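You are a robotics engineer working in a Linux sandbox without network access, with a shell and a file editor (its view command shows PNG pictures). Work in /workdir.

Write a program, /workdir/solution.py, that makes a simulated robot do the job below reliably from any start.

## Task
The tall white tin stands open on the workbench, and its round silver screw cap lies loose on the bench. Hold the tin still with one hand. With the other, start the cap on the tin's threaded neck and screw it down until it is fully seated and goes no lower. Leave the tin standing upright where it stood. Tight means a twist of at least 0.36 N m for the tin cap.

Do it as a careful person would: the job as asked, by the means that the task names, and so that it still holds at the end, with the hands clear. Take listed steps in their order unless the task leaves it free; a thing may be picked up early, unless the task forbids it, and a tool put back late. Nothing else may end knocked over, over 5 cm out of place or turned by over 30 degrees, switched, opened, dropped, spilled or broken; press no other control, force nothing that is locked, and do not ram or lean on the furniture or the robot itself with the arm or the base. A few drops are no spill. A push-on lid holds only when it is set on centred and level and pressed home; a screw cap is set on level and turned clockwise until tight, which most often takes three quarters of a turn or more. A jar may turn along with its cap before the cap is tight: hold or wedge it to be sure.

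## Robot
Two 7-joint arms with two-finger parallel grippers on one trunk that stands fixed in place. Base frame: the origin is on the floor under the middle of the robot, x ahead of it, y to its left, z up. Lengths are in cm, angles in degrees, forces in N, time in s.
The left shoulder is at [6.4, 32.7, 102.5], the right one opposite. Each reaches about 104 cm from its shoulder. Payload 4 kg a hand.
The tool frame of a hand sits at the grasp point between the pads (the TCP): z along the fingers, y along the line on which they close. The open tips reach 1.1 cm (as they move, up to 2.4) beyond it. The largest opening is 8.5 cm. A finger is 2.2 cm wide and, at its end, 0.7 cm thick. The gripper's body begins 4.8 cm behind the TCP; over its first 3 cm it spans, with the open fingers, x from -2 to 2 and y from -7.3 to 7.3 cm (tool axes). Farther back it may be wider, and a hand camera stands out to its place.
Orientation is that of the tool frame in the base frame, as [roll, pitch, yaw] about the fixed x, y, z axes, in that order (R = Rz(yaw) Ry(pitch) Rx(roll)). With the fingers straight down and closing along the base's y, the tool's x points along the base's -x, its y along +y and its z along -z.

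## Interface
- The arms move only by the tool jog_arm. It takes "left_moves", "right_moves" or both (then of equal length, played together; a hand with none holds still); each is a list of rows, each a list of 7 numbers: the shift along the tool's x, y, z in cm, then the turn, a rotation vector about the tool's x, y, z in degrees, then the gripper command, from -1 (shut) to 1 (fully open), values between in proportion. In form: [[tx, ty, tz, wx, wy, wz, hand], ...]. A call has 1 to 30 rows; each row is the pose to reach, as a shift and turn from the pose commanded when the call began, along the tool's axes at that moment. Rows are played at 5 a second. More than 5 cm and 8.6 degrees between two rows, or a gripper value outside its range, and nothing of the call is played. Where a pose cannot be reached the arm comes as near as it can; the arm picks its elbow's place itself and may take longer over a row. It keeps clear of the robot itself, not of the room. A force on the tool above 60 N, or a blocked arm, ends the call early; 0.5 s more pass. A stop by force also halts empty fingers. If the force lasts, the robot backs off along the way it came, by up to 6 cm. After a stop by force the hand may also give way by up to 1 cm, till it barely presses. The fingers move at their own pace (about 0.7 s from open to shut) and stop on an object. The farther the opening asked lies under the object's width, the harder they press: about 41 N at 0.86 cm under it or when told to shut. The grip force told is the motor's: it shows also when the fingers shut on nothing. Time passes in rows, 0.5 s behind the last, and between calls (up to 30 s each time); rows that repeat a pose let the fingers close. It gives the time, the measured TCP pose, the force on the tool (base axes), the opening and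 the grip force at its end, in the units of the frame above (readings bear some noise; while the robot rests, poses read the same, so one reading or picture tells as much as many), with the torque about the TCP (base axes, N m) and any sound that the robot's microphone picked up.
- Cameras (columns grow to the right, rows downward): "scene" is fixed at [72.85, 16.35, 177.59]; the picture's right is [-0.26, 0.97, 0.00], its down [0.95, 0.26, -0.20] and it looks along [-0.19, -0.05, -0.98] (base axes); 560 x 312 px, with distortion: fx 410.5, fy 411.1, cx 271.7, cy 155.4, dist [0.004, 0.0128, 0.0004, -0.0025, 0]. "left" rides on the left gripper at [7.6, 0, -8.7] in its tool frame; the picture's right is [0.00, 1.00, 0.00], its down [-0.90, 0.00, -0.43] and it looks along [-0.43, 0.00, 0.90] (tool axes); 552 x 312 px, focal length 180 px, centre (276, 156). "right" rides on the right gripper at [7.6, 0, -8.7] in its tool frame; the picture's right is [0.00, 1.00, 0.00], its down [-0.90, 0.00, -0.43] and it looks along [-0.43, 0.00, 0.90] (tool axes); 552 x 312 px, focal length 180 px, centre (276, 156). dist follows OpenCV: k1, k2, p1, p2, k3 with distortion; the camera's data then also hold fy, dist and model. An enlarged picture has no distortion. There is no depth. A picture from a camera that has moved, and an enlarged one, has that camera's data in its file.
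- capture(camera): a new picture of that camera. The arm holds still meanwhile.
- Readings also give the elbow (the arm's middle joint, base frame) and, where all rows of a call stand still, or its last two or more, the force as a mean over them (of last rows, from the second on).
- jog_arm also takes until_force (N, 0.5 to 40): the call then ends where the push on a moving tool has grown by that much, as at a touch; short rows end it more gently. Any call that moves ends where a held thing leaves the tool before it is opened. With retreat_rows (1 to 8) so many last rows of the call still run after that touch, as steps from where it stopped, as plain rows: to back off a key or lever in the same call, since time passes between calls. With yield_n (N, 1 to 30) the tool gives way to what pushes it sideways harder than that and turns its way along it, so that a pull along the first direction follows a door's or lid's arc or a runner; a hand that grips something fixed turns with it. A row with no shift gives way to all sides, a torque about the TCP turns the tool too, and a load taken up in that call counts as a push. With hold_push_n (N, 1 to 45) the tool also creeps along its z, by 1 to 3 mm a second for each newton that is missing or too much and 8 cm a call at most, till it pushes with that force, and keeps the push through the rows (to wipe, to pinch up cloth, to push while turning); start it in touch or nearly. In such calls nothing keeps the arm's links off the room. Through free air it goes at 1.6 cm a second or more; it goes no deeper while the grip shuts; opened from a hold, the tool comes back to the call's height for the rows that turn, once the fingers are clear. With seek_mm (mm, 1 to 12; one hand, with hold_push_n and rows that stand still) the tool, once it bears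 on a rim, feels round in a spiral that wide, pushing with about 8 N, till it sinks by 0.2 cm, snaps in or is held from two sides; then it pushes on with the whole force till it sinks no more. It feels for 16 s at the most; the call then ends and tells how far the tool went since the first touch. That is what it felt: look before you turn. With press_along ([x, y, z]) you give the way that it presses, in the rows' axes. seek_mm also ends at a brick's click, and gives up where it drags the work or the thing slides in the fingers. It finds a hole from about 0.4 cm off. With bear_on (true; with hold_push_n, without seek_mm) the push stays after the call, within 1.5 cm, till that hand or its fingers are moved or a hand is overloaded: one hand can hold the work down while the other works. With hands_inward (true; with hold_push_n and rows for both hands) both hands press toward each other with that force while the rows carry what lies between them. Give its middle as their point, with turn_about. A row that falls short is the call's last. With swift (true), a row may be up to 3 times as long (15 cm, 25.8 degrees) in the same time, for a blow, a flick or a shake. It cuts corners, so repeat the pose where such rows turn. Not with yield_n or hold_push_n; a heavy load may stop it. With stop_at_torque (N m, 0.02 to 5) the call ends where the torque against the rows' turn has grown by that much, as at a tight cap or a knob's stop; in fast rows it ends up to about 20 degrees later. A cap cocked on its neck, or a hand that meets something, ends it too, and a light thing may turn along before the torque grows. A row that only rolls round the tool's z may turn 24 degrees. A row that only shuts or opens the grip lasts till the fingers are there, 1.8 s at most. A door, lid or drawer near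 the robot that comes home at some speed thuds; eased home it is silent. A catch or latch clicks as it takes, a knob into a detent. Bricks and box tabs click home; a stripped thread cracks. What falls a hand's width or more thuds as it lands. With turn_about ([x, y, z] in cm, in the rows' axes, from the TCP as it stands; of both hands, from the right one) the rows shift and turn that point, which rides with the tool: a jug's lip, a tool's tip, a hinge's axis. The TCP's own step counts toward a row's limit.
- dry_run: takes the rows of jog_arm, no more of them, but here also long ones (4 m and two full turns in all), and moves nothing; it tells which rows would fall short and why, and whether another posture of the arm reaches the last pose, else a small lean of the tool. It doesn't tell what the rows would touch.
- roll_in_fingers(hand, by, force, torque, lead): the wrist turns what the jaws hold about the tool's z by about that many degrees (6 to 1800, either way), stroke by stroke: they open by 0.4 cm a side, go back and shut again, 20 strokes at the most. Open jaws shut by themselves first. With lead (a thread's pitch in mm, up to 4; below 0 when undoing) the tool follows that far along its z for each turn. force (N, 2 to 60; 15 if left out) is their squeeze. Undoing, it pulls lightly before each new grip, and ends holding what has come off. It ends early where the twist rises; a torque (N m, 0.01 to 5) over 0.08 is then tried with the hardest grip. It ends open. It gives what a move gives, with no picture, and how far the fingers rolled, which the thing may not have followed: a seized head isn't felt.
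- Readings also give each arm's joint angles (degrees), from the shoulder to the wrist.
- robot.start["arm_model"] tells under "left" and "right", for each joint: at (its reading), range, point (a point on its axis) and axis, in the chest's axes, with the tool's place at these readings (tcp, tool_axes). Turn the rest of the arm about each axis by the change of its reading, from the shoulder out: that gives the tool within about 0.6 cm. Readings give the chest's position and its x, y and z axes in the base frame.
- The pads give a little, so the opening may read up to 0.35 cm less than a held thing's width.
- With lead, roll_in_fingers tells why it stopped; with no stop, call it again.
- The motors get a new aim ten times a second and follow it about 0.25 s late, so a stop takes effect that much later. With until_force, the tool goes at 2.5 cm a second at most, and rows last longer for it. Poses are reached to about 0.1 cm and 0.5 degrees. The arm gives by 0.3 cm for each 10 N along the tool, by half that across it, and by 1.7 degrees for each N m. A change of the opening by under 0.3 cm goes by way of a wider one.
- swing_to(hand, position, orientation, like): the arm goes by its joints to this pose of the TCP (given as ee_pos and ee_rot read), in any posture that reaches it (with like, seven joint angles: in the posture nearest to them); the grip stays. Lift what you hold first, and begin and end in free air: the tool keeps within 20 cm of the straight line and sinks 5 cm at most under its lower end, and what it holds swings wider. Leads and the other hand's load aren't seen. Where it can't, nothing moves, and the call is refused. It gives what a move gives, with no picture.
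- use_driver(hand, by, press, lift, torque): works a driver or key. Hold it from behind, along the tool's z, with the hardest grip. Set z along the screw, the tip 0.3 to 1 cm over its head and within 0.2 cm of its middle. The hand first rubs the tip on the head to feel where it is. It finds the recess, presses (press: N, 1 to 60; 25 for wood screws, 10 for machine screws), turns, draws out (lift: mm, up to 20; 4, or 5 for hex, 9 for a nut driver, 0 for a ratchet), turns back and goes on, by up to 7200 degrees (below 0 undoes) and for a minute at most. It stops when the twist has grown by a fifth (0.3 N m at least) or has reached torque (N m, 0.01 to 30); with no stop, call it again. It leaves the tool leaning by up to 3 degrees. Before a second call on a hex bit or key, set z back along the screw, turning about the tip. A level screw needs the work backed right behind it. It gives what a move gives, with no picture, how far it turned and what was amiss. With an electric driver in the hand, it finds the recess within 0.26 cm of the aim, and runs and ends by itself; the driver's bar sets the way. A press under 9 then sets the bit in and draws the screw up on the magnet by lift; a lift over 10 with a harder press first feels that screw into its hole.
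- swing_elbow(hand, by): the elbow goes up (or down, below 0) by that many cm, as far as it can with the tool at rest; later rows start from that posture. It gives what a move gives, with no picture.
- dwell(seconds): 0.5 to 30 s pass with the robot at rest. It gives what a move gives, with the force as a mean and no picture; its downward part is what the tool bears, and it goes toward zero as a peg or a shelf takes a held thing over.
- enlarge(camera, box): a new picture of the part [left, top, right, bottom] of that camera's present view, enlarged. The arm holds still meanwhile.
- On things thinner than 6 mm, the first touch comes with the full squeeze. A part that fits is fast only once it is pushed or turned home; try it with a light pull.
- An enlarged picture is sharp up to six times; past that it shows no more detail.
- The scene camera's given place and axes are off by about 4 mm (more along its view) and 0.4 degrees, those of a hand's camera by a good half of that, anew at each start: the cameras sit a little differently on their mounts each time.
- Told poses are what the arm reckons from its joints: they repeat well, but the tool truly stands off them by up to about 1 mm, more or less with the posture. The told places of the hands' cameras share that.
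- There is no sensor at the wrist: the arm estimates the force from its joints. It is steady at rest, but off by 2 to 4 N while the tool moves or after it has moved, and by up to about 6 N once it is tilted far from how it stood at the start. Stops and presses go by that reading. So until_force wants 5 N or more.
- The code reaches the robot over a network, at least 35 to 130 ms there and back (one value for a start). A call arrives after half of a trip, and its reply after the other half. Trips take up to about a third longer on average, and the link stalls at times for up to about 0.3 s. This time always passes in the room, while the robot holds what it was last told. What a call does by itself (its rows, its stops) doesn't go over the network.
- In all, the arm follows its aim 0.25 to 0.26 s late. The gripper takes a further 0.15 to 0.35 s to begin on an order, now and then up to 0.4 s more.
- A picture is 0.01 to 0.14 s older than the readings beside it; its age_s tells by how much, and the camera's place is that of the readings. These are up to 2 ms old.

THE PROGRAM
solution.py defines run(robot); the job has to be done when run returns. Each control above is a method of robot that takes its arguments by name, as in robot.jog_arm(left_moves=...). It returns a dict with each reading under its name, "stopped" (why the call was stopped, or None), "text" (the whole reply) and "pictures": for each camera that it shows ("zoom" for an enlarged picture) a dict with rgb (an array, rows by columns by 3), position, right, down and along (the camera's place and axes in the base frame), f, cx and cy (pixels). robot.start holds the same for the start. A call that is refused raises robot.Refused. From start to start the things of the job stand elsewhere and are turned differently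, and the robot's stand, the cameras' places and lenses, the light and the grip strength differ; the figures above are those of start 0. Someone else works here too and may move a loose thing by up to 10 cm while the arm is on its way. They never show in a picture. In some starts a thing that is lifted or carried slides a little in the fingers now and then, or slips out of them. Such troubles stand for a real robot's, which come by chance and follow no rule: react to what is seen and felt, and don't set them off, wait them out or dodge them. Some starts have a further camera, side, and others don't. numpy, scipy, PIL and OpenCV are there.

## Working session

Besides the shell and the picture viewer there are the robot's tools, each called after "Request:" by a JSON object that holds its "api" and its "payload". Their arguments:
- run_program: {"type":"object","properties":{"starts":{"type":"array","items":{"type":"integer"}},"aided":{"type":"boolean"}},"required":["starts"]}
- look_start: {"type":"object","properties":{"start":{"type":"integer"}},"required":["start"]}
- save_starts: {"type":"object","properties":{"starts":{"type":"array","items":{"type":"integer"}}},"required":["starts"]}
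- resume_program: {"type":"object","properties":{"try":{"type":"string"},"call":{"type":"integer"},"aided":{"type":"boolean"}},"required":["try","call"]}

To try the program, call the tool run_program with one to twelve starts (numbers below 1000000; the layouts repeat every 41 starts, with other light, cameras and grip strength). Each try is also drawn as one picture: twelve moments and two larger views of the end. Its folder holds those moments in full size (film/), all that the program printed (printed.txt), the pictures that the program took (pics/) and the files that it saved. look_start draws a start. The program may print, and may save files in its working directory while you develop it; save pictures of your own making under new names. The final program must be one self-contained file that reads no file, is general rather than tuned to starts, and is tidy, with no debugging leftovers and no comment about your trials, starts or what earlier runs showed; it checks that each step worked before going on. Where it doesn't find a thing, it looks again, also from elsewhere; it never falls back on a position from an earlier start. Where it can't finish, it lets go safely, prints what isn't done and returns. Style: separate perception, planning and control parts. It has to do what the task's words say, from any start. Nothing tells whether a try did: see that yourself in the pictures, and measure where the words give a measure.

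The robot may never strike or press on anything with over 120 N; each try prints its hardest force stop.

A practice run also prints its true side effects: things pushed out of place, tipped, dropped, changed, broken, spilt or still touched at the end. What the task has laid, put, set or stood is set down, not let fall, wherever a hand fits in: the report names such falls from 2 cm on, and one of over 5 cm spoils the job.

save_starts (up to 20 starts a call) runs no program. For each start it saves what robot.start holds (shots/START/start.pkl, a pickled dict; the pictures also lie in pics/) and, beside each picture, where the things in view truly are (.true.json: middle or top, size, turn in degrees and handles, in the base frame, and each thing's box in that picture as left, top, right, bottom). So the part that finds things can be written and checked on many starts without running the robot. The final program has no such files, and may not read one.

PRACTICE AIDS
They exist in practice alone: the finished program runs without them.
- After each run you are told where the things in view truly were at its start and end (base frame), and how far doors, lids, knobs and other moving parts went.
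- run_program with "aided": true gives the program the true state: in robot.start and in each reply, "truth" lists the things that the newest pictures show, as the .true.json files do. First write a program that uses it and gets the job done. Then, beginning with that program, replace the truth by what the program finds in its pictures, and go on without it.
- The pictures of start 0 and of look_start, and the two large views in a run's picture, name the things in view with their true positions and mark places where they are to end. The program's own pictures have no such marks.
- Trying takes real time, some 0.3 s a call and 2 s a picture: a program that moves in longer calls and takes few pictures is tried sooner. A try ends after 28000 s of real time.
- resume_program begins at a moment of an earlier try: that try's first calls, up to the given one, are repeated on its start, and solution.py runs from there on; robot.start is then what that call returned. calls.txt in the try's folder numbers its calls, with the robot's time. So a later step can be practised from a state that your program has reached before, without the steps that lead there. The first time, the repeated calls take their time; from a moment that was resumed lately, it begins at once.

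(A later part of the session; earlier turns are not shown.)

Request:
{"api": "run_program", "payload": {"starts": [1,2,3,4,5,6,7,8,9,10,11,12], "aided": true}}

```text
start 1: the program ran to its end; ended at 242 s after 126 calls; force stops 0; side effects: none; picture: runs/011_start1/film.png
truly, at the start (base frame, cm): mould release tin middle [67.5, 9.6, 86.1], turned -45.0 degrees; good bin middle [67.2, 54.5, 81.0], turned -43.0 degrees
truly, at the end (base frame, cm): mould release tin middle [67.5, 9.6, 86.1], turned -48.0 degrees; tin cap middle [67.5, 9.6, 93.8], turned 63.0 degrees; good bin middle [67.2, 54.5, 81.0], turned -43.0 degrees; batch card middle [96.9, 7.1, 78.0], turned -42.0 degrees; raw component middle [94.1, 42.8, 78.7], turned -38.0 degrees; reject bin middle [58.0, 63.7, 81.0], turned -45.0 degrees; raw component middle [97.8, 39.1, 78.7], turned -44.0 degrees
truly, parts that move: first near bristle tuft turns from 0 (shut) to 50 (open) degrees: 0 at the start, 0 to 0 on the way, 0 at the end; second near bristle tuft turns from 0 (shut) to 50 (open) degrees: -0 at the start, -0 to -0 on the way, -0 at the end; second near bristle tips slides from 0 (shut) to 28 (open) mm: -0 at the start, -0 to -0 on the way, -0 at the end
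]
DBG go left [-0.03  0.12 -0.02] [ 0.3 -0.  -0. ]
DBG tin [67.46  9.84 94.08] 0.74
DBG pads [-0.25  0.  ]
DBG go left [-0.08  0.11 -0.06] [ 0.3 -0.  -0. ]
DBG hold [67.37  9.76 94.08] 8.0
DBG tin [67.43  9.89 94.13] 0.63
DBG go right [-0.01 -0.05 -0.06] [ 0.2  0.1 -0. ]
DBG neck Circle(centre=array([67.26773143,  9.1747077 , 94.07700049]), radius=1.5258954124276118, share=0.9555555555555556) [67.26861846  9.17836134 94.37098277]
DBG go right [-0.03 -0.03 -0.07] [-0.4 -0.1 -0. ]
DBG neck Circle(centre=array([67.10949862,  9.39420843, 94.07700049]), radius=1.5336591369256478, share=0.9222222222222223) [67.10863174  9.39609129 94.45696799]
DBG go right [-0.   -0.06 -0.08] [-0.  -0.1  0.1]
DBG neck Circle(centre=array([67.20182671,  9.75486935, 94.07700049]), radius=1.5416224144218271, share=0.8888888888888888) [67.1955676   9.75851775 94.54443586]
DBG neck fit [67.52  9.49 -0.35  0.22] [ 0.01 -0.02  0.    0.04 -0.01 -0.02]
DBG go right [-0.05 -0.03 -0.04] [-0.2 -0.4  0.1]
DBG go right [-0.02 -0.02 -0.07] [-0.2 -0.2  0.1]
DBG cap high [78.51 -2.14 77.88]
DBG go right [-0.1  -0.1  -0.06] [-0.1 -0.2  0.2]
DBG cap low [78.45 -2.27 77.88]
DBG go right [-0.06 -0.07 -0.13] [-0.1 -0.2  0.2]
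DBG bench 77.86127778643306
DBG go right [ 0.01  0.04 -0.  ] [ 0.1 -0.1 -0.1]
DBG width 4.0 29.9
DBG go right [-0.03 -0.01  0.06] [ 0.1 -0.1 -0.1]
DBG go right [-0.01  0.1   0.07] [ 0.2 -0.1 -0.2]
DBG go right [-0.1   0.07  0.03] [ 0.2 -0.2 -0.3]
DBG go right [-0.04  0.07  0.01] [ 0.2 -0.3 -0.3]
DBG seek [-0.33  0.02 -0.61]
DBG depth 0.8153966183410972
DBG stroke 0 False -5 0.78 [-0.06 -0.25] [ 0.13 -0.02] [3.0, -5.5, 9.1]
DBG go right [ 0.56 -0.47  1.09] [-1.  -0.1 -0.2]
DBG go right [-0.03 -0.06  0.15] [-0.2  0.2 -0.2]
DBG stroke 1 False -6 0.77 [-0.1  -0.19] [-0.1   0.08] [0.8, -0.8, 2.7]
DBG go right [ 0.11 -0.07  0.38] [-0.2  0.1 -0.8]
DBG go right [-0.09 -0.03 -0.04] [-0.  -0.1  0.5]
DBG stroke 2 False -5 0.63 [-0.    0.05] [0.1  0.14] [-2.5, -0.4, 0.8]
DBG go right [-0.01 -0.03  0.32] [-0.4 -0.6 -0.5]
DBG go right [-0.01 -0.07 -0.01] [ 0.   0.1 -0.2]
DBG stroke 3 True 32 0.63 [ 0.12 -0.13] [-0.01 -0.03] [1.9, 0.9, -0.1]
DBG go right [ 0.02 -0.02  0.04] [-0.  -0.   0.1]
DBG stroke 4 False -5 0.33 [0.35 0.17] [0.3  0.54] [8.9, 1.5, 1.1]
DBG go right [ 0.89 -0.25  0.36] [-0.1  0.2 -1.2]
DBG go right [ 0.04 -0.01  0.04] [-0.2  0.1 -0.4]
DBG go right [-0.13  0.01  0.01] [-0.2  0.3  0.1]
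DBG go left [-0.03  0.04 -0.01] [ 0. -0. -0.]
DBG go left [-0.    0.01  0.01] [-0.  0.  0.]

start 2: the program ran to its end; ended at 230 s after 121 calls; force stops 0; side effects: none; picture: runs/011_start2/film.png
truly, at the start (base frame, cm): mould release tin middle [67.5, 9.6, 86.1], turned -45.0 degrees
truly, at the end (base frame, cm): mould release tin middle [67.3, 9.5, 86.1], turned -48.0 degrees; tin cap middle [67.3, 9.5, 93.8], turned 60.0 degrees; good bin middle [67.2, 54.5, 81.0], turned -43.0 degrees; batch card middle [96.9, 7.1, 78.0], turned -42.0 degrees; raw component middle [94.1, 42.8, 78.7], turned -38.0 degrees; reject bin middle [58.0, 63.7, 81.0], turned -45.0 degrees; raw component middle [97.8, 39.1, 78.7], turned -44.0 degrees
truly, parts that move: first near bristle tuft turns from 0 (shut) to 50 (open) degrees: 0 at the start, 0 to 0 on the way, 0 at the end; second near bristle tuft turns from 0 (shut) to 50 (open) degrees: -0 at the start, -0 to -0 on the way, -0 at the end; first near bristle tips slides from 0 (shut) to 28 (open) mm: -0 at the start, -0 to -0 on the way, -0 at the end; second near bristle tips slides from 0 (shut) to 28 (open) mm: -0 at the start, -0 to -0 on the way, -0 at the end
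DBG go left [ 0.08  0.05 -0.  ] [-0.2  0.1  0.3]
DBG tin [67.52  9.23 94.19] 0.83
DBG pads [0.04 0.4 ]
DBG go left [0.09 0.01 0.02] [-0.2  0.1  0.3]
DBG tin [67.49  9.28 94.26] 0.77
DBG pads [0.05 0.38]
DBG go left [ 0.02  0.06 -0.03] [-0.2  0.1  0.3]
DBG hold [67.64  9.43 94.25] 8.0
DBG tin [67.47  9.26 94.19] 0.68
DBG go right [0.01 0.01 0.03] [0. 0. 0.]
DBG go right [-0.01  0.05 -0.  ] [0.5 0.1 0. ]
DBG neck Circle(centre=array([67.59048629,  9.51047206, 94.25400123]), radius=1.4958883764301039, share=0.9333333333333333) [67.59062506  9.51201258 94.20654362]
DBG go right [-0.08  0.05 -0.06] [ 0.3 -0.1 -0.4]
DBG neck Circle(centre=array([67.56604367,  9.44762969, 94.25400123]), radius=1.4967699973534156, share=0.8888888888888888) [67.56650989  9.44840144 94.21669836]
DBG go right [-0.04  0.09  0.01] [ 0.  -0.3 -0.5]
DBG neck Circle(centre=array([67.51682456,  9.43489308, 94.25400123]), radius=1.4905332486413438, share=0.8777777777777778) [67.51902733  9.43568631 94.14453107]
DBG neck fit [ 6.752e+01  9.510e+00  1.000e-02 -8.000e-02] [ 0.   -0.    0.    0.01 -0.   -0.  ]
DBG go right [-0.03  0.08 -0.05] [ 0.3  0.  -0.2]
DBG go right [ 0.03  0.1  -0.06] [-0.2 -0.2 -0.2]
DBG cap high [78.41 -2.12 78.05]
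DBG go right [-0.07  0.08 -0.06] [-0.2 -0.2 -0.2]
DBG cap low [78.45 -2.15 78.05]
DBG go right [-0.03  0.14 -0.1 ] [ 0.3 -0.4 -0.3]
DBG bench 77.93220416706316
DBG go right [-0.   -0.02  0.07] [-0.2  0.1 -0.2]
DBG width 3.99 34.6
DBG go right [-0.04 -0.06  0.07] [-0.3  0.1 -0.2]
DBG go right [-0.07  0.03 -0.01] [0.1 0.2 0.1]
DBG go right [-0.05  0.07  0.01] [-0.1 -0.  -0.1]
DBG go right [-0.    0.02  0.06] [-0.2  0.   0. ]
DBG seek [-0.07  0.11 -0.79]
DBG depth 0.9963229989711948
DBG stroke 0 False -5 1.01 [ 0.04 -0.1 ] [-0.03  0.07] [3.5, -2.3, 9.9]
DBG go right [ 0.36 -0.22  0.88] [-0.5 -0.1 -0.2]
DBG go right [ 0.02 -0.13  0.08] [ 0.1 -0.  -0.3]
DBG stroke 1 False -6 1.12 [ 0.13 -0.07] [-0.09 -0.04] [0.7, -4.7, 5.1]
DBG go right [ 0.08  0.   -0.01] [0.2 0.2 0.4]
DBG stroke 2 False -5 1.09 [ 0.33 -0.01] [ 0.2  -0.11] [2.5, -1.7, 1.7]
DBG go right [0.02 0.12 0.02] [-0.1  0.   0.1]
DBG stroke 3 True 29 1.13 [-0.39 -0.34] [-0.33 -0.41] [0.4, 0.5, -1.1]
DBG go right [ 0.05 -0.04  0.09] [ 0.1  0.1 -0.1]
DBG stroke 4 True 31 1.25 [-0.16 -0.33] [-0.38 -0.34] [-3.6, -4.0, -0.1]
DBG go right [-0.04 -0.02  0.03] [ 0.1  0.3 -0.2]
DBG go right [ 0.03 -0.01  0.02] [ 0.5 -0.   0.2]
DBG go left [-0.02  0.    0.02] [ 0. -0. -0.]
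DBG go left [0.02 0.01 0.01] [ 0. -0. -0.]

start 3: the program ran to its end; ended at 206 s after 119 calls; force stops 0; side effects: none; picture: runs/011_start3/film.png
truly, at the start (base frame, cm): mould release tin middle [71.1, -8.1, 86.1], turned -45.0 degrees
truly, at the end (base frame, cm): mould release tin middle [71.0, -8.1, 86.1], turned -48.0 degrees; tin cap middle [71.0, -8.1, 93.8], turned 65.0 degrees; good bin middle [70.7, 36.8, 81.0], turned -43.0 degrees; batch card middle [100.4, -10.6, 78.0], turned -42.0 degrees; raw component middle [97.6, 25.1, 78.7], turned -38.0 degrees; raw component middle [101.3, 21.5, 78.7], turned -44.0 degrees; ink pad middle [89.4, 39.3, 78.8], turned -45.0 degrees; reject bin middle [61.5, 46.0, 81.0], turned -45.0 degrees; raw component middle [105.0, 17.8, 78.7], turned -38.0 degrees
truly, parts that move: first near bristle tuft turns from 0 (shut) to 50 (open) degrees: 0 at the start, 0 to 0 on the way, 0 at the end; second near bristle tuft turns from 0 (shut) to 50 (open) degrees: -0 at the start, -0 to -0 on the way, -0 at the end; first near bristle tips slides from 0 (shut) to 28 (open) mm: -0 at the start, -0 to -0 on the way, -0 at the end
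-0. ]
DBG tin [70.92 -7.84 94.17] 0.83
DBG pads [-0.2   0.17]
DBG go left [-0.02 -0.    0.03] [ 0. -0. -0.]
DBG tin [70.93 -7.86 94.15] 0.85
DBG pads [-0.17  0.21]
DBG go left [-0.07  0.04 -0.03] [ 0. -0. -0.]
DBG tin [70.92 -7.81 94.19] 0.71
DBG pads [-0.16  0.18]
DBG go left [-0.03 -0.02  0.01] [ 0. -0. -0.]
DBG hold [70.93 -7.8  94.19] 8.35
DBG tin [70.95 -7.81 94.2 ] 0.67
DBG go right [-0.03  0.01 -0.01] [0. 0. 0.]
DBG go right [0.   0.01 0.09] [-0.3 -0.  -0.3]
DBG neck Circle(centre=array([71.19166123, -7.89365236, 94.18793803]), radius=1.5242743990916063, share=0.8888888888888888) [71.18669796 -7.89932728 94.46140683]
DBG go right [ 0.03 -0.04  0.01] [ 0. -0. -0.]
DBG neck Circle(centre=array([71.26208858, -8.0039355 , 94.18793803]), radius=1.5230847764852367, share=0.8888888888888888) [71.25099261 -8.00296645 94.44866269]
DBG go right [ 0.04 -0.01  0.05] [-0.1  0.2 -0.1]
DBG neck Circle(centre=array([71.24126618, -8.16487884, 94.18793803]), radius=1.518895178424109, share=0.9444444444444444) [71.23204477 -8.15884691 94.40168426]
DBG neck fit [ 7.108e+01 -8.050e+00  1.900e-01 -5.000e-02] [-0.01  0.    0.01 -0.01 -0.    0.01]
DBG go right [-0.03 -0.02  0.08] [-0.2 -0.  -0.1]
DBG go right [-0.03 -0.05  0.05] [-0.3  0.   0.1]
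DBG cap high [ 82.1  -19.82  77.99]
DBG go right [ 0.   -0.08  0.12] [-0.3  0.   0.1]
DBG cap low [ 82.03 -19.75  77.99]
DBG go right [ 0.01 -0.1   0.1 ] [-0.3  0.   0.1]
DBG bench 77.95173591016554
DBG go right [0.07 0.01 0.05] [-0.   0.5 -0.4]
DBG width 3.96 42.1
DBG go right [ 0.03 -0.03 -0.  ] [-0.   0.5 -0.4]
DBG go right [-0.02  0.02  0.03] [ 0.1  0.5 -0.4]
DBG go right [-0.14 -0.1  -0.07] [ 0.1  0.4 -0.5]
DBG go right [-0.04 -0.07 -0.02] [ 0.1  0.4 -0.5]
DBG seek [-0.12 -0.05 -0.76]
DBG depth 0.9658547420735744
DBG stroke 0 False -20 1.0 [-0.05  0.24] [-0.16  0.05] [-1.4, -1.2, 1.7]
DBG go right [-0.06  0.07 -0.  ] [0.4 0.1 0.3]
DBG stroke 1 False -19 1.08 [0.07 0.17] [0.03 0.04] [-2.5, 0.2, 0.2]
DBG go right [0.05 0.03 0.06] [ 0.2  0.3 -0. ]
DBG stroke 2 False -19 1.16 [-0.03  0.38] [ 0.05 -0.15] [1.0, -0.1, 1.5]
DBG go right [ 0.04 -0.01 -0.06] [0.1 0.4 0.1]
DBG stroke 3 True 14 1.12 [0.19 0.29] [0.1  0.12] [1.3, -2.6, -0.3]
DBG go right [-0.01 -0.01 -0.01] [-0.1 -0.1 -0.1]
DBG stroke 4 True 66 1.08 [-0.02 -0.01] [-0.36 -0.18] [3.0, 0.5, 0.5]
DBG go right [0.01 0.06 0.  ] [ 0.3 -0.1 -0. ]
DBG go right [0.05 0.02 0.01] [ 0.3  0.1 -0.1]
DBG go left [ 0.02  0.02 -0.01] [-0. -0. -0.]
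DBG go left [-0.02  0.09 -0.04] [0. 0. 0.]

start 4: the program ran to its end; ended at 205 s after 121 calls; force stops 0; side effects: none; picture: runs/011_start4/film.png
truly, at the start (base frame, cm): mould release tin middle [71.1, 6.0, 86.1], turned -45.0 degrees
truly, at the end (base frame, cm): mould release tin middle [70.9, 5.8, 86.1], turned -50.0 degrees; tin cap middle [70.9, 5.8, 93.8], turned 64.0 degrees; good bin middle [70.7, 50.9, 81.0], turned -43.0 degrees; batch card middle [100.4, 3.5, 78.0], turned -42.0 degrees; raw component middle [97.7, 39.2, 78.7], turned -38.0 degrees; reject bin middle [61.5, 60.1, 81.0], turned -45.0 degrees; raw component middle [101.3, 35.6, 78.7], turned -44.0 degrees
truly, parts that move: first near bristle tuft turns from 0 (shut) to 50 (open) degrees: 0 at the start, 0 to 0 on the way, 0 at the end; second near bristle tuft turns from 0 (shut) to 50 (open) degrees: -0 at the start, -0 to -0 on the way, -0 at the end; second near bristle tips slides from 0 (shut) to 28 (open) mm: -0 at the start, -0 to -0 on the way, -0 at the end
.  -0. ]
DBG tin [71.13  6.06 94.33] 0.88
DBG pads [-0.31  0.1 ]
DBG go left [ 0.02  0.02 -0.07] [ 0.2 -0.   0. ]
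DBG tin [71.11  6.06 94.32] 0.86
DBG pads [-0.29  0.08]
DBG go left [ 0.08  0.09 -0.05] [ 0.2 -0.   0. ]
DBG tin [71.13  6.06 94.35] 0.77
DBG pads [-0.35  0.08]
DBG go left [ 0.07  0.06 -0.02] [ 0.2 -0.   0. ]
DBG hold [71.03  5.97 94.35] 8.03
DBG tin [71.1   5.99 94.29] 0.73
DBG go right [ 0.04 -0.08  0.06] [-0.3 -0.2 -0.2]
DBG neck Circle(centre=array([71.08341268,  5.92518057, 94.35231495]), radius=1.4978524811740836, share=0.9) [71.0835466   5.92570414 94.32768675]
DBG go right [ 0.05 -0.06  0.02] [-0.2  0.1 -0.1]
DBG neck Circle(centre=array([71.04010759,  5.91093816, 94.35231495]), radius=1.4999936927498425, share=0.9) [71.04010906  5.91093896 94.35224251]
DBG go right [ 0.12 -0.05  0.07] [-0.   0.3 -0.1]
DBG neck Circle(centre=array([70.98063831,  5.92220342, 94.35231495]), radius=1.498329787236337, share=0.7888888888888889) [70.98109605  5.92208325 94.33315556]
DBG neck fit [ 7.103e+01  5.980e+00 -4.000e-02 -6.000e-02] [ 0.    0.   -0.   -0.01  0.    0.  ]
DBG go right [ 0.   -0.02  0.08] [-0.3 -0.1 -0.3]
DBG go right [ 0.09 -0.03  0.12] [-0.3  0.1 -0.2]
DBG cap high [81.95 -5.62 78.15]
DBG go right [ 0.11 -0.12  0.18] [-0.3  0.1 -0.2]
DBG go right [ 0.01  0.01 -0.08] [ 0.1 -0.   0. ]
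DBG cap low [82.02 -5.64 78.15]
DBG go right [-0.01 -0.02 -0.04] [ 0.1 -0.   0. ]
DBG bench 77.9808218210241
DBG go right [-0.01  0.04  0.05] [ 0.1 -0.   0. ]
DBG width 4.0 27.0
DBG go right [0.05 0.03 0.02] [ 0.1 -0.   0. ]
DBG go right [0.05 0.01 0.06] [ 0.1 -0.   0. ]
DBG go right [ 0.01 -0.04  0.02] [ 0.1 -0.  -0.2]
DBG go right [ 0.04 -0.06 -0.01] [ 0.1 -0.  -0.2]
DBG seek [-0.05 -0.11 -0.79]
DBG depth 0.9949406529321294
DBG stroke 0 False -9 1.07 [-0.09  0.16] [0.11 0.01] [-0.6, -2.8, 4.0]
DBG go right [-0.09 -0.02  0.15] [-0.3 -0.4 -0.1]
DBG stroke 1 False -9 1.28 [-0.14  0.08] [0.01 0.04] [-2.9, -1.7, 3.4]
DBG go right [ 0.07 -0.05  0.09] [-0.1  0.   0.1]
DBG stroke 2 False -8 1.39 [-0.21  0.12] [ 0.2  -0.04] [-0.7, -1.3, 4.1]
DBG go right [-0.06  0.02  0.02] [ 0.1 -0.  -0.1]
DBG stroke 3 True 35 1.41 [-0.23 -0.16] [-0.14 -0.16] [-1.0, -0.6, 1.8]
DBG go right [ 0.05 -0.03 -0.  ] [0.1 0.4 0.4]
DBG stroke 4 True 34 1.51 [-0.16  0.19] [-0.11 -0.04] [0.0, -2.7, 1.4]
DBG go right [ 0.03 -0.02  0.01] [0.1 0.3 0.2]
DBG go right [0.02 0.05 0.02] [-0.1  0.1  0.2]
DBG go left [-0.04  0.03 -0.  ] [-0.  0.  0.]
DBG go left [ 0.03 -0.03 -0.03] [ 0.1 -0.  -0. ]

start 5: the program ran to its end; ended at 214 s after 123 calls; force stops 0; side effects: none; picture: runs/011_start5/film.png
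truly, at the start (base frame, cm): mould release tin middle [49.5, -36.0, 86.1], turned -90.0 degrees; tin cap middle [49.0, -52.0, 78.7], turned -90.0 degrees
truly, at the end (base frame, cm): mould release tin middle [49.3, -36.0, 86.1], turned -86.0 degrees; tin cap middle [49.3, -36.0, 93.8], turned 35.0 degrees; good bin middle [81.0, -4.0, 81.0], turned -88.0 degrees; batch card middle [68.5, -58.5, 78.0], turned -87.0 degrees
truly, parts that move: first near bristle tuft turns from 0 (shut) to 50 (open) degrees: 0 at the start, 0 to 0 on the way, 0 at the end; second near bristle tuft turns from 0 (shut) to 50 (open) degrees: -0 at the start, -0 to -0 on the way, -0 at the end; first near bristle tips slides from 0 (shut) to 28 (open) mm: -0 at the start, -0 to -0 on the way, -0 at the end; second near bristle tips slides from 0 (shut) to 28 (open) mm: -0 at the start, -0 to -0 on the way, -0 at the end; first left bristle tuft turns from 0 (shut) to 50 (open) degrees: 0 at the start, 0 to 0 on the way, 0 at the end; first left bristle tips slides from 0 (shut) to 28 (open) mm: -0 at the start, -0 to -0 on the way, -0 at the end

DBG tin [ 49.49 -35.89  94.16] 0.85
DBG pads [-0.12  0.1 ]
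DBG go left [0.14 0.04 0.  ] [-0.1 -0.   0. ]
DBG tin [ 49.5  -35.86  94.23] 0.81
DBG pads [-0.14  0.1 ]
DBG go left [0.15 0.06 0.08] [0.  0.  0.1]
DBG hold [ 49.48 -35.86  94.23] 8.24
DBG tin [ 49.39 -35.91  94.2 ] 0.71
DBG go right [-0.09  0.    0.04] [0.  0.1 0.1]
DBG neck Circle(centre=array([ 49.31864622, -35.96541643,  94.23075542]), radius=1.493508740369733, share=0.6666666666666666) [ 49.30803533 -35.97595805  94.15743636]
DBG go right [-0.08  0.08 -0.02] [ 0.2 -0.1  0.1]
DBG neck Circle(centre=array([ 49.39975886, -35.98687242,  94.23075542]), radius=1.4996721300895097, share=0.6777777777777778) [ 49.39902859 -35.98690234  94.22705203]
DBG go right [-0.05  0.07 -0.04] [-0.1 -0.2 -0.1]
DBG neck Circle(centre=array([ 49.43760227, -36.00041764,  94.23075542]), radius=1.5005997455960847, share=0.7888888888888889) [ 49.43853446 -36.00128077  94.23752154]
DBG neck fit [ 4.936e+01 -3.605e+01  3.000e-02  8.000e-02] [ 0.01 -0.01 -0.01  0.02  0.   -0.01]
DBG go right [-0.06  0.03 -0.01] [ 0.2 -0.1 -0.1]
DBG go right [-0.04  0.05 -0.09] [-0.2  0.1  0.2]
DBG cap high [ 48.89 -51.89  78.03]
DBG go right [-0.01  0.04 -0.03] [-0.2  0.1  0.2]
DBG cap low [ 48.97 -51.98  78.03]
DBG go right [-0.01  0.04 -0.06] [-0.  -0.  -0.1]
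DBG bench 77.93275939302445
DBG go right [-0.01  0.07  0.06] [-0.  -0.  -0.1]
DBG width 4.0 31.2
DBG go right [0.04 0.04 0.03] [ 0.2 -0.2  0.2]
DBG go right [ 0.02 -0.    0.04] [ 0.2 -0.2  0.2]
DBG go right [ 0.07 -0.    0.08] [-0.3  0.1  0.2]
DBG go right [ 0.06 -0.03  0.09] [0.2 0.1 0.3]
DBG seek [ 0.05  0.06 -0.75]
DBG depth 0.9482406466042193
DBG stroke 0 False -44 1.08 [ 0.15 -0.13] [-0.02  0.06] [-3.0, -8.2, 14.6]
DBG go right [ 0.05 -0.4   0.43] [-0.4 -0.1 -0. ]
DBG go right [0.06 0.03 0.05] [-0.4 -0.1 -0. ]
DBG stroke 1 False -44 1.22 [ 0.13 -0.21] [-0.11  0.14] [0.0, -4.3, 2.5]
DBG go right [ 0.06 -0.13  0.14] [-0.2  0.2  0.3]
DBG go right [-0.02 -0.   -0.04] [-0.  -0.2  0.1]
DBG stroke 2 False -44 1.25 [ 0.15 -0.22] [-0.03  0.  ] [0.6, -5.6, 4.9]
DBG go right [ 0.02 -0.05  0.12] [-0.2 -0.5  0.1]
DBG stroke 3 True 16 1.41 [-0.13 -0.37] [-0.19 -0.11] [0.1, -0.3, 0.5]
DBG go right [ 0.01  0.01 -0.  ] [ 0.1  0.2 -0.2]
DBG stroke 4 True 33 1.41 [-0.13 -0.07] [-0.02  0.09] [0.9, -0.6, 0.3]
DBG go right [ 0.04 -0.   -0.  ] [ 0.2  0.  -0. ]
DBG go right [ 0.12 -0.07  0.09] [ 0.1 -0.3  0.1]
DBG go left [-0.04  0.04  0.06] [-0.  0. -0.]
DBG go left [-0.01  0.03 -0.04] [ 0.  0. -0.]

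start 6: the program crashed; ended at 76 s after 43 calls; force stops 0; side effects: release tin is still touched; picture: runs/011_start6/film.png
truly, at the start (base frame, cm): mould release tin middle [67.5, 2.5, 86.1], turned -45.0 degrees
truly, at the end (base frame, cm): mould release tin middle [67.5, 2.4, 86.1], turned -46.0 degrees; tin cap middle [75.8, -11.5, 78.7], turned -160.0 degrees; batch card middle [96.9, 0.0, 78.0], turned -42.0 degrees; raw component middle [97.8, 32.1, 78.7], turned -44.0 degrees; raw component middle [94.1, 35.7, 78.7], turned -38.0 degrees; raw component middle [101.5, 28.4, 78.7], turned -38.0 degrees
DBG survey [67.43  2.1  94.11] [78.41 -9.91 77.91]
DBG go left [ 0.   -0.01 -0.03] [0. 0. 0.]
DBG go left [0.13 0.04 0.01] [0.3 0.2 0.1]
DBG tin [67.43  2.08 94.32] 0.89
DBG pads [0.13 0.44]
DBG go left [0.12 0.08 0.03] [0.3 0.2 0.1]
DBG tin [67.4   2.09 94.28] 0.86
DBG pads [0.12 0.43]
DBG go left [0.1  0.06 0.  ] [0.3 0.1 0.1]
DBG tin [67.35  2.13 94.27] 0.8
DBG pads [0.17 0.47]
DBG go left [ 0.1   0.03 -0.03] [0.3 0.1 0.1]
DBG hold [67.61  2.32 94.27] 8.2
DBG tin [67.3   2.09 94.22] 0.69
DBG go right [-0.07  0.02  0.04] [ 0.1  0.2 -0. ]
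DBG neck Circle(centre=array([67.20477029,  2.63207474, 94.26638041]), radius=1.504057246069941, share=0.9) [67.20572853  2.63015389 94.31276079]
DBG go right [-0.08  0.02  0.03] [-0.3  0.1  0.2]
DBG neck Circle(centre=array([67.38693978,  2.72366909, 94.26638041]), radius=1.4961800368473928, share=0.9333333333333333) [67.38705962  2.72531247 94.22250816]
DBG go right [-0.    0.02  0.02] [ 0.1  0.  -0. ]
DBG neck Circle(centre=array([67.6088953 ,  2.65837092, 94.26638041]), radius=1.4837450922341346, share=0.9444444444444444) [67.61359399  2.66120145 94.07758053]
DBG neck fit [67.42  2.44  0.14  0.25] [-0.   -0.    0.01  0.   -0.01  0.  ]
DBG go right [ 0.   -0.    0.01] [ 0.3 -0.1  0.2]
DBG go right [-0.03  0.03 -0.04] [ 0.2 -0.1  0.4]
DBG cap high [78.47 -9.13 78.07]
DBG go right [-0.02  0.08 -0.03] [ 0.2 -0.1  0.3]
DBG cap low [78.41 -9.2  78.07]
DBG go right [-0.04  0.04  0.01] [ 0.2 -0.1  0.3]
DBG bench 77.972674591218
DBG go right [-0.04 -0.02  0.05] [ 0.2  0.1 -0.2]
DBG width 4.0 25.7
DBG go right [0.03 0.03 0.08] [ 0.1  0.1 -0.1]
Traceback (most recent call last):
  File "solution.py", line 879, in run
    _run(_Spy(robot))
    ~~~~^^^^^^^^^^^^^
  File "solution.py", line 852, in run
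    job.pick_cap()
    ~~~~~~~~~~~~^^
  File "solution.py", line 778, in pick_cap
    hand.go(pick_route(cap, self.mouth, azimuth, tilt)[0], step=1.5)
    ~~~~~~~^^^^^^^^^^^^^^^^^^^^^^^^^^^^^^^^^^^^^^^^^^^^^^^^^^^^^^^^^
  File "solution.py", line 626, in go
    raise Failure(f"the {self.side} hand was stopped on its way")
<run_path>.Failure: the right hand was stopped on its way

start 7: the program ran to its end; ended at 245 s after 124 calls; force stops 0; side effects: none; picture: runs/011_start7/film.png
truly, at the start (base frame, cm): mould release tin middle [67.5, 9.5, 86.1], turned -45.0 degrees; good bin middle [67.2, 54.4, 81.0], turned -43.0 degrees
truly, at the end (base frame, cm): mould release tin middle [67.5, 9.4, 86.1], turned -46.0 degrees; tin cap middle [67.5, 9.4, 93.8], turned 66.0 degrees; good bin middle [67.2, 54.4, 81.0], turned -43.0 degrees; batch card middle [96.9, 7.1, 78.0], turned -42.0 degrees; raw component middle [94.1, 42.8, 78.7], turned -38.0 degrees
truly, parts that move: first near bristle tuft turns from 0 (shut) to 50 (open) degrees: 0 at the start, 0 to 0 on the way, 0 at the end; second near bristle tuft turns from 0 (shut) to 50 (open) degrees: -0 at the start, -0 to -0 on the way, -0 at the end; first near bristle tips slides from 0 (shut) to 28 (open) mm: -0 at the start, -0 to -0 on the way, -0 at the end; second near bristle tips slides from 0 (shut) to 28 (open) mm: -0 at the start, -0 to -0 on the way, -0 at the end
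n [67.67  9.23 94.27] 0.85
DBG pads [-0.22  0.36]
DBG go left [ 0.06  0.07 -0.05] [-0. -0.  0.]
DBG tin [67.65  9.23 94.34] 0.79
DBG pads [-0.17  0.4 ]
DBG go left [0.08 0.09 0.03] [-0. -0.  0.]
DBG hold [67.74  9.31 94.34] 8.0
DBG tin [67.55  9.2  94.31] 0.65
DBG go right [ 0.05 -0.03  0.02] [0. 0. 0.]
DBG go right [-0.01  0.01  0.11] [-0.1 -0.  -0.2]
DBG neck Circle(centre=array([67.44208655,  9.4208556 , 94.34021027]), radius=1.4837198763579684, share=0.9333333333333333) [67.43870797  9.42679014 94.15192439]
DBG go right [-0.03  0.05  0.02] [-0.1  0.3  0. ]
DBG neck Circle(centre=array([67.42253187,  9.46076313, 94.34021027]), radius=1.487366750626902, share=0.9) [67.42187387  9.46450685 94.19412039]
DBG go right [-0.01  0.    0.05] [-0.1  0.4 -0. ]
DBG neck Circle(centre=array([67.42764179,  9.53838806, 94.34021027]), radius=1.4769733223572783, share=0.8777777777777778) [67.42838455  9.54163692 94.07205782]
DBG neck fit [ 6.75e+01  9.48e+00 -7.00e-02  4.00e-02] [ 0.01 -0.   -0.01  0.01  0.   -0.01]
DBG go right [0.01 0.02 0.02] [ 0.1 -0.  -0.4]
DBG go right [0.05 0.06 0.07] [-0.2  0.1 -0.1]
DBG cap high [78.52 -2.14 78.14]
DBG go right [0.08 0.07 0.15] [-0.2  0.2 -0.1]
DBG cap low [78.52 -2.18 78.14]
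DBG go right [0.04 0.03 0.13] [-0.2  0.2 -0.1]
DBG bench 77.98994035213099
DBG go right [-0.05  0.    0.09] [-0.2  0.2 -0.1]
DBG width 4.0 28.0
DBG go right [0.03 0.04 0.06] [-0.2  0.2 -0.1]
DBG go right [0.05 0.02 0.07] [-0.2  0.1 -0.1]
DBG go right [ 0.03 -0.    0.02] [ 0.1  0.2 -0.2]
DBG go right [ 0.02 -0.03  0.06] [ 0.1  0.2 -0.2]
DBG seek [ 0.36  0.08 -0.74]
DBG depth 0.9440591840390198
DBG stroke 0 False -5 1.05 [-0.13  0.13] [0.16 0.08] [-6.8, 3.1, 8.1]
DBG go right [-0.39  0.48  0.86] [-0.2  1.  -0.6]
DBG go right [ 0.03 -0.06  0.  ] [0.1 0.1 0.3]
DBG stroke 1 False -6 1.14 [-0.27  0.15] [-0.02 -0.03] [3.1, 0.9, 1.3]
DBG go right [0.03 0.04 0.  ] [0.1 0.1 0.3]
DBG stroke 2 False -5 1.21 [-0.2  0.3] [0.21 0.18] [-0.3, -0.3, 1.9]
DBG go right [-0.01  0.01  0.06] [ 0.1  0.2 -0.3]
DBG stroke 3 False -5 1.28 [0.28 0.49] [0.55 0.43] [4.4, 1.3, 1.4]
DBG go right [ 0.36 -0.06  0.12] [ 0.2  0.5 -0.7]
DBG go right [-0.01 -0.03 -0.02] [-0.1 -0.  -0.3]
DBG stroke 4 False -5 1.35 [0.28 0.57] [0.56 0.57] [3.8, 2.1, 0.2]
DBG go right [ 0.3  -0.09  0.11] [ 0.5  0.6 -1.4]
DBG go right [ 0.07 -0.07 -0.01] [-0.2  0.1  0.1]
DBG go right [-0.01 -0.   -0.02] [-0.2 -0.   0.3]
DBG go left [-0.01  0.01 -0.01] [ 0.1  0.  -0. ]
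DBG go left [-0.07 -0.    0.01] [ 0. -0.  0.]

start 8: the program ran to its end; ended at 215 s after 120 calls; force stops 0; side effects: none; picture: runs/011_start8/film.png
truly, at the start (base frame, cm): mould release tin middle [67.5, 9.6, 86.1], turned -45.0 degrees
truly, at the end (base frame, cm): mould release tin middle [67.4, 9.4, 86.1], turned -47.0 degrees; tin cap middle [67.4, 9.4, 93.8], turned 69.0 degrees; good bin middle [67.2, 54.5, 81.0], turned -43.0 degrees; batch card middle [96.9, 7.1, 78.0], turned -42.0 degrees; raw component middle [94.1, 42.8, 78.7], turned -38.0 degrees; reject bin middle [58.0, 63.7, 81.0], turned -45.0 degrees
truly, parts that move: first near bristle tuft turns from 0 (shut) to 50 (open) degrees: 0 at the start, 0 to 0 on the way, 0 at the end; second near bristle tuft turns from 0 (shut) to 50 (open) degrees: -0 at the start, -0 to -0 on the way, -0 at the end; first near bristle tips slides from 0 (shut) to 28 (open) mm: -0 at the start, -0 to -0 on the way, -0 at the end; second near bristle tips slides from 0 (shut) to 28 (open) mm: -0 at the start, -0 to -0 on the way, -0 at the end
7.57  9.37 94.25] 0.86
DBG pads [-0.11  0.25]
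DBG go left [ 0.02  0.14 -0.03] [ 0.  -0.1  0.2]
DBG tin [67.61  9.39 94.2 ] 0.84
DBG pads [-0.12  0.23]
DBG go left [ 0.08  0.11 -0.02] [-0.1 -0.1  0.2]
DBG tin [67.59  9.46 94.28] 0.78
DBG pads [-0.14  0.23]
DBG go left [-0.03  0.04 -0.04] [-0.1 -0.1  0.2]
DBG hold [67.63  9.49 94.28] 8.0
DBG tin [67.56  9.41 94.25] 0.68
DBG go right [-0.02 -0.    0.02] [-0.  -0.4  0. ]
DBG neck Circle(centre=array([67.5103005 ,  9.56379896, 94.280692  ]), radius=1.4886155547678839, share=0.9666666666666667) [67.50946155  9.56803423 94.14908083]
DBG go right [-0.07 -0.02  0.06] [-0.2 -0.  -0.3]
DBG neck Circle(centre=array([67.54988119,  9.60324624, 94.280692  ]), radius=1.4886108443222263, share=0.9888888888888889) [67.5509514   9.60633142 94.149332  ]
DBG go right [-0.01 -0.03  0.01] [-0.2  0.2 -0.3]
DBG neck Circle(centre=array([67.57749232,  9.62803103, 94.280692  ]), radius=1.4843931459572104, share=0.9333333333333333) [67.5810407   9.62937715 94.0995437 ]
DBG neck fit [ 6.758e+01  9.560e+00 -0.000e+00  6.000e-02] [ 0.01  0.   -0.01  0.    0.01 -0.  ]
DBG go right [-0.03 -0.02  0.03] [-0.2 -0.2 -0.1]
DBG go right [0.   0.03 0.03] [-0.2 -0.1 -0.4]
DBG cap high [78.6  -2.13 78.08]
DBG go right [ 0.02 -0.08  0.11] [-0.2 -0.1 -0.4]
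DBG cap low [78.59 -2.13 78.08]
DBG go right [ 0.06 -0.07  0.09] [-0.2 -0.1 -0.4]
DBG bench 78.0731551338987
DBG go right [ 0.08 -0.01  0.06] [-0.2 -0.1  0.1]
DBG width 4.0 28.6
DBG go right [0.04 0.02 0.06] [-0.2 -0.2  0.1]
DBG go right [0.1  0.03 0.08] [-0.2 -0.1  0.1]
DBG go right [0.07 0.04 0.08] [-0.2 -0.3  0.2]
DBG go right [0.11 0.12 0.01] [-0.1 -0.4  0.2]
DBG seek [ 0.1   0.   -0.73]
DBG depth 0.9372739658067104
DBG stroke 0 False -5 1.01 [ 0.11 -0.43] [-0.1   0.07] [-6.4, -0.2, 8.8]
DBG go right [-0.24  0.31  0.93] [ 0.2  0.8 -0.6]
DBG go right [ 0.   -0.01  0.02] [-0.1 -0.1 -0.1]
DBG stroke 1 False -5 1.11 [ 0.16 -0.25] [-0.05  0.15] [1.3, -2.2, 2.2]
DBG go right [0.   0.08 0.06] [ 0.2  0.1 -0.1]
DBG stroke 2 False -5 1.22 [ 0.24 -0.32] [0.06 0.01] [1.2, -3.1, 1.3]
DBG go right [-0.01  0.    0.06] [ 0.2 -0.   0. ]
DBG stroke 3 True 44 1.33 [-0.27 -0.56] [-0.31 -0.17] [0.0, 0.2, -2.3]
DBG go right [ 0.03  0.06 -0.01] [-0.2 -0.1 -0.1]
DBG stroke 4 True 68 1.3 [ 0.22 -0.39] [ 0.06 -0.01] [1.5, 0.2, -2.4]
DBG go right [-0.02  0.03  0.04] [ 0.1 -0.   0.1]
DBG go right [ 0.   -0.02  0.03] [0.  0.2 0.2]
DBG go left [-0.    0.05  0.01] [ 0. -0. -0.]
DBG go left [-0.01  0.01 -0.05] [ 0. -0. -0.]

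start 9: the program ran to its end; ended at 205 s after 117 calls; force stops 0; side effects: none; picture: runs/011_start9/film.png
truly, at the start (base frame, cm): mould release tin middle [71.1, 6.0, 86.1], turned -45.0 degrees
truly, at the end (base frame, cm): mould release tin middle [71.0, 5.9, 86.1], turned -48.0 degrees; tin cap middle [71.0, 5.9, 93.8], turned 7.0 degrees; good bin middle [70.7, 50.9, 81.0], turned -43.0 degrees; batch card middle [100.4, 3.6, 78.0], turned -42.0 degrees; raw component middle [97.6, 39.3, 78.7], turned -38.0 degrees; reject bin middle [61.5, 60.1, 81.0], turned -45.0 degrees; raw component middle [101.3, 35.6, 78.7], turned -44.0 degrees
truly, parts that move: first near bristle tuft turns from 0 (shut) to 50 (open) degrees: 0 at the start, 0 to 0 on the way, 0 at the end; second near bristle tuft turns from 0 (shut) to 50 (open) degrees: -0 at the start, -0 to -0 on the way, -0 at the end; second near bristle tips slides from 0 (shut) to 28 (open) mm: -0 at the start, -0 to -0 on the way, -0 at the end
6.04 92.96] [83.71 -5.73 76.76]
DBG go left [ 0.04  0.   -0.  ] [ 0.1 -0.  -0. ]
DBG tin [70.81  5.9  94.08] 0.89
DBG pads [0.13 0.28]
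DBG go left [-0.01  0.01 -0.04] [-0.2 -0.   0. ]
DBG tin [70.81  5.94 94.07] 0.87
DBG pads [0.15 0.29]
DBG go left [ 0.03  0.03 -0.01] [-0.2 -0.  -0. ]
DBG tin [70.81  5.97 94.09] 0.82
DBG pads [0.13 0.24]
DBG go left [0.01 0.03 0.01] [-0.2 -0.  -0. ]
DBG hold [70.95  6.1  94.09] 8.04
DBG tin [70.78  5.99 94.04] 0.68
DBG go right [-0.01  0.06  0.02] [ 0.   0.2 -0.1]
DBG neck Circle(centre=array([71.19095435,  5.85322419, 94.08630105]), radius=1.6174222311843882, share=0.7666666666666667) [71.16910556  5.83992241 95.3352617 ]
DBG go right [-0.03  0.03 -0.01] [0.2 0.2 0. ]
DBG neck Circle(centre=array([70.96544749,  5.82481605, 94.08630105]), radius=1.6173878557696608, share=0.9333333333333333) [70.94037537  5.82736965 95.33709996]
DBG go right [ 0.02  0.05 -0.01] [ 0.2 -0.1  0. ]
DBG neck Circle(centre=array([70.84781262,  5.93005474, 94.08630105]), radius=1.602876132938535, share=0.8444444444444444) [70.82356377  5.94545496 95.19368158]
DBG neck fit [71.05  6.06 -0.19 -0.16] [-0.01 -0.    0.02 -0.   -0.01  0.01]
DBG go right [-0.02  0.06  0.02] [ 0.1 -0.2 -0.1]
DBG go right [ 0.03  0.09 -0.02] [ 0.2  0.2 -0.3]
DBG cap high [82.1  -5.6  77.89]
DBG go right [-0.02  0.1   0.04] [ 0.1  0.2 -0.3]
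DBG cap low [81.99 -5.64 77.89]
DBG go right [0.03 0.11 0.02] [ 0.1  0.2 -0.3]
DBG bench 77.89993233493155
DBG go right [-0.06  0.06  0.09] [-0.  -0.3  0.3]
DBG width 4.0 39.6
DBG go right [0.   0.05 0.04] [-0.  -0.3  0.3]
DBG go right [0.   0.07 0.  ] [ 0.1 -0.3  0.3]
DBG go right [0.04 0.11 0.01] [-0.2 -0.1  0.1]
DBG go right [0.06 0.09 0.07] [-0.2 -0.1  0.1]
DBG seek [ 0.2  -0.13 -0.5 ]
DBG depth 0.7040511668395908
DBG stroke 0 False -9 0.88 [0.1  0.15] [-0.03 -0.05] [1.7, -0.8, 0.2]
DBG go right [ 0.   -0.03  0.07] [ 0.2 -0.1 -0.2]
DBG stroke 1 False -10 1.04 [-0.19  0.13] [0.09 0.02] [3.2, -0.2, 2.2]
DBG go right [0.01 0.02 0.06] [ 0.1 -0.  -0.3]
DBG stroke 2 False -9 1.17 [-0.09  0.09] [0.18 0.06] [3.1, 0.1, 3.1]
DBG go right [-0.04 -0.05  0.02] [-0.2 -0.3  0.1]
DBG stroke 3 False -9 1.29 [0.36 0.67] [0.51 0.41] [-0.1, -1.8, 2.7]
DBG go right [ 0.04 -0.01 -0.  ] [ 0.1  0.1 -0. ]
DBG stroke 4 True 51 1.28 [-0.02  0.1 ] [-0.04 -0.12] [2.3, 0.3, 4.6]
DBG go right [-0.03 -0.02  0.05] [0.  0.1 0.3]
DBG go right [0.02 0.   0.01] [-0.1  0.1  0.2]
DBG go left [ 0.    0.04 -0.05] [-0. -0.  0.]
DBG go left [ 0.02 -0.02 -0.03] [ 0. -0.  0.]

start 10: the program ran to its end; ended at 230 s after 133 calls; force stops 0; side effects: none; picture: runs/011_start10/film.png
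truly, at the start (base frame, cm): mould release tin middle [78.1, 6.0, 86.1], turned -45.0 degrees
truly, at the end (base frame, cm): mould release tin middle [78.0, 6.0, 86.1], turned -48.0 degrees; tin cap middle [78.0, 6.0, 93.8], turned 69.0 degrees; good bin middle [77.8, 50.9, 81.0], turned -43.0 degrees; batch card middle [107.5, 3.6, 78.0], turned -42.0 degrees; raw component middle [104.7, 39.3, 78.7], turned -38.0 degrees; reject bin middle [68.6, 60.1, 81.0], turned -45.0 degrees; raw component middle [108.4, 35.6, 78.7], turned -44.0 degrees
truly, parts that move: first near bristle tuft turns from 0 (shut) to 50 (open) degrees: 0 at the start, 0 to 0 on the way, 0 at the end; second near bristle tuft turns from 0 (shut) to 50 (open) degrees: -0 at the start, -0 to -0 on the way, -0 at the end; first near bristle tips slides from 0 (shut) to 28 (open) mm: -0 at the start, -0 to -0 on the way, -0 at the end; second near bristle tips slides from 0 (shut) to 28 (open) mm: -0 at the start, -0 to -0 on the way, -0 at the end
 [-0.02 -0.02 -0.02] [-0.  0.  0.]
DBG tin [78.11  6.01 94.39] 0.77
DBG pads [-0.2   0.35]
DBG go left [-0.02 -0.06  0.04] [-0.  0.  0.]
DBG hold [78.17  6.06 94.39] 7.99
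DBG tin [78.05  5.99 94.36] 0.67
DBG go right [ 0.03 -0.   -0.01] [0. 0. 0.]
DBG go right [ 0.03  0.04 -0.02] [ 0.3  0.1 -0.4]
DBG neck Circle(centre=array([78.19371444,  6.11185148, 94.3919148 ]), radius=1.4825828786259492, share=0.9111111111111111) [78.19622512  6.1173947  94.18905239]
DBG go right [-0.01  0.06 -0.06] [-0.2 -0.1 -0.2]
DBG neck Circle(centre=array([78.17739999,  6.09643543, 94.3919148 ]), radius=1.4828223339897537, share=0.8555555555555555) [78.18119273  6.10079623 94.19164202]
DBG go right [-0.02  0.03 -0.  ] [ 0.2  0.  -0. ]
DBG neck Circle(centre=array([78.1222943 ,  6.07610617, 94.3919148 ]), radius=1.4836179148936282, share=0.8111111111111111) [78.12640517  6.07584233 94.20157214]
DBG neck fit [ 7.813e+01  6.150e+00 -0.000e+00 -7.000e-02] [ 0.    0.01 -0.01 -0.01  0.01  0.  ]
DBG go right [ 0.01  0.02 -0.04] [-0.1 -0.2 -0.1]
DBG go right [0.05 0.02 0.04] [-0.1 -0.  -0.3]
DBG cap high [89.17 -5.54 78.19]
DBG go right [ 0.1   0.03 -0.02] [-0.1 -0.  -0.3]
DBG cap low [89.11 -5.58 78.19]
DBG go right [0.07 0.02 0.05] [-0.1 -0.  -0.3]
DBG bench 77.94082381948415
DBG go right [-0.03  0.02  0.01] [-0.1 -0.  -0.3]
DBG width 4.0 27.7
DBG go right [-0.04  0.02  0.02] [-0.3 -0.  -0. ]
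DBG go right [-0.06 -0.05  0.01] [-0.3  0.   0. ]
DBG go right [-0.   -0.02 -0.04] [0.1 0.1 0. ]
DBG go right [-0.06 -0.03  0.01] [0.1 0.1 0. ]
DBG seek [ 0.19  0.2  -0.69]
DBG depth 0.894942651392185
DBG stroke 0 False -2 0.97 [0.13 0.58] [ 0.   -0.09] [-4.4, -0.6, 6.8]
DBG go right [-0.07  0.19  0.82] [0.1 1.  0.1]
DBG go right [ 0.02 -0.02  0.01] [-0.1  0.1 -0. ]
DBG stroke 1 False -2 1.07 [-0.03  0.57] [ 0.06 -0.14] [1.8, -1.3, 2.5]
DBG go right [ 0.01  0.03 -0.  ] [ 0.4 -0.1 -0. ]
DBG stroke 2 False -2 1.11 [0.02 0.47] [-0.03  0.03] [1.0, -1.4, 2.7]
DBG go right [ 0.03  0.   -0.  ] [ 0.2  0.  -0.2]
DBG stroke 3 False -1 1.19 [0.28 0.6 ] [0.37 0.18] [1.0, -1.0, 2.2]
DBG go right [ 0.02 -0.09 -0.01] [ 0.  -0.2 -0.3]
DBG stroke 4 True 40 1.21 [-0.1   0.62] [0.03 0.  ] [-3.4, -1.5, 0.4]
DBG go right [0.   0.01 0.  ] [ 0.1  0.2 -0. ]
DBG stroke 5 True 40 1.27 [-0.28  0.32] [-0.33 -0.23] [-1.5, -1.0, 0.6]
DBG go right [ 0.02 -0.06  0.01] [ 0.1 -0.1  0.1]
DBG go right [ 0.1  -0.03  0.02] [ 0.3 -0.2  0.3]
DBG go left [ 0.01  0.05 -0.02] [ 0.1  0.  -0. ]
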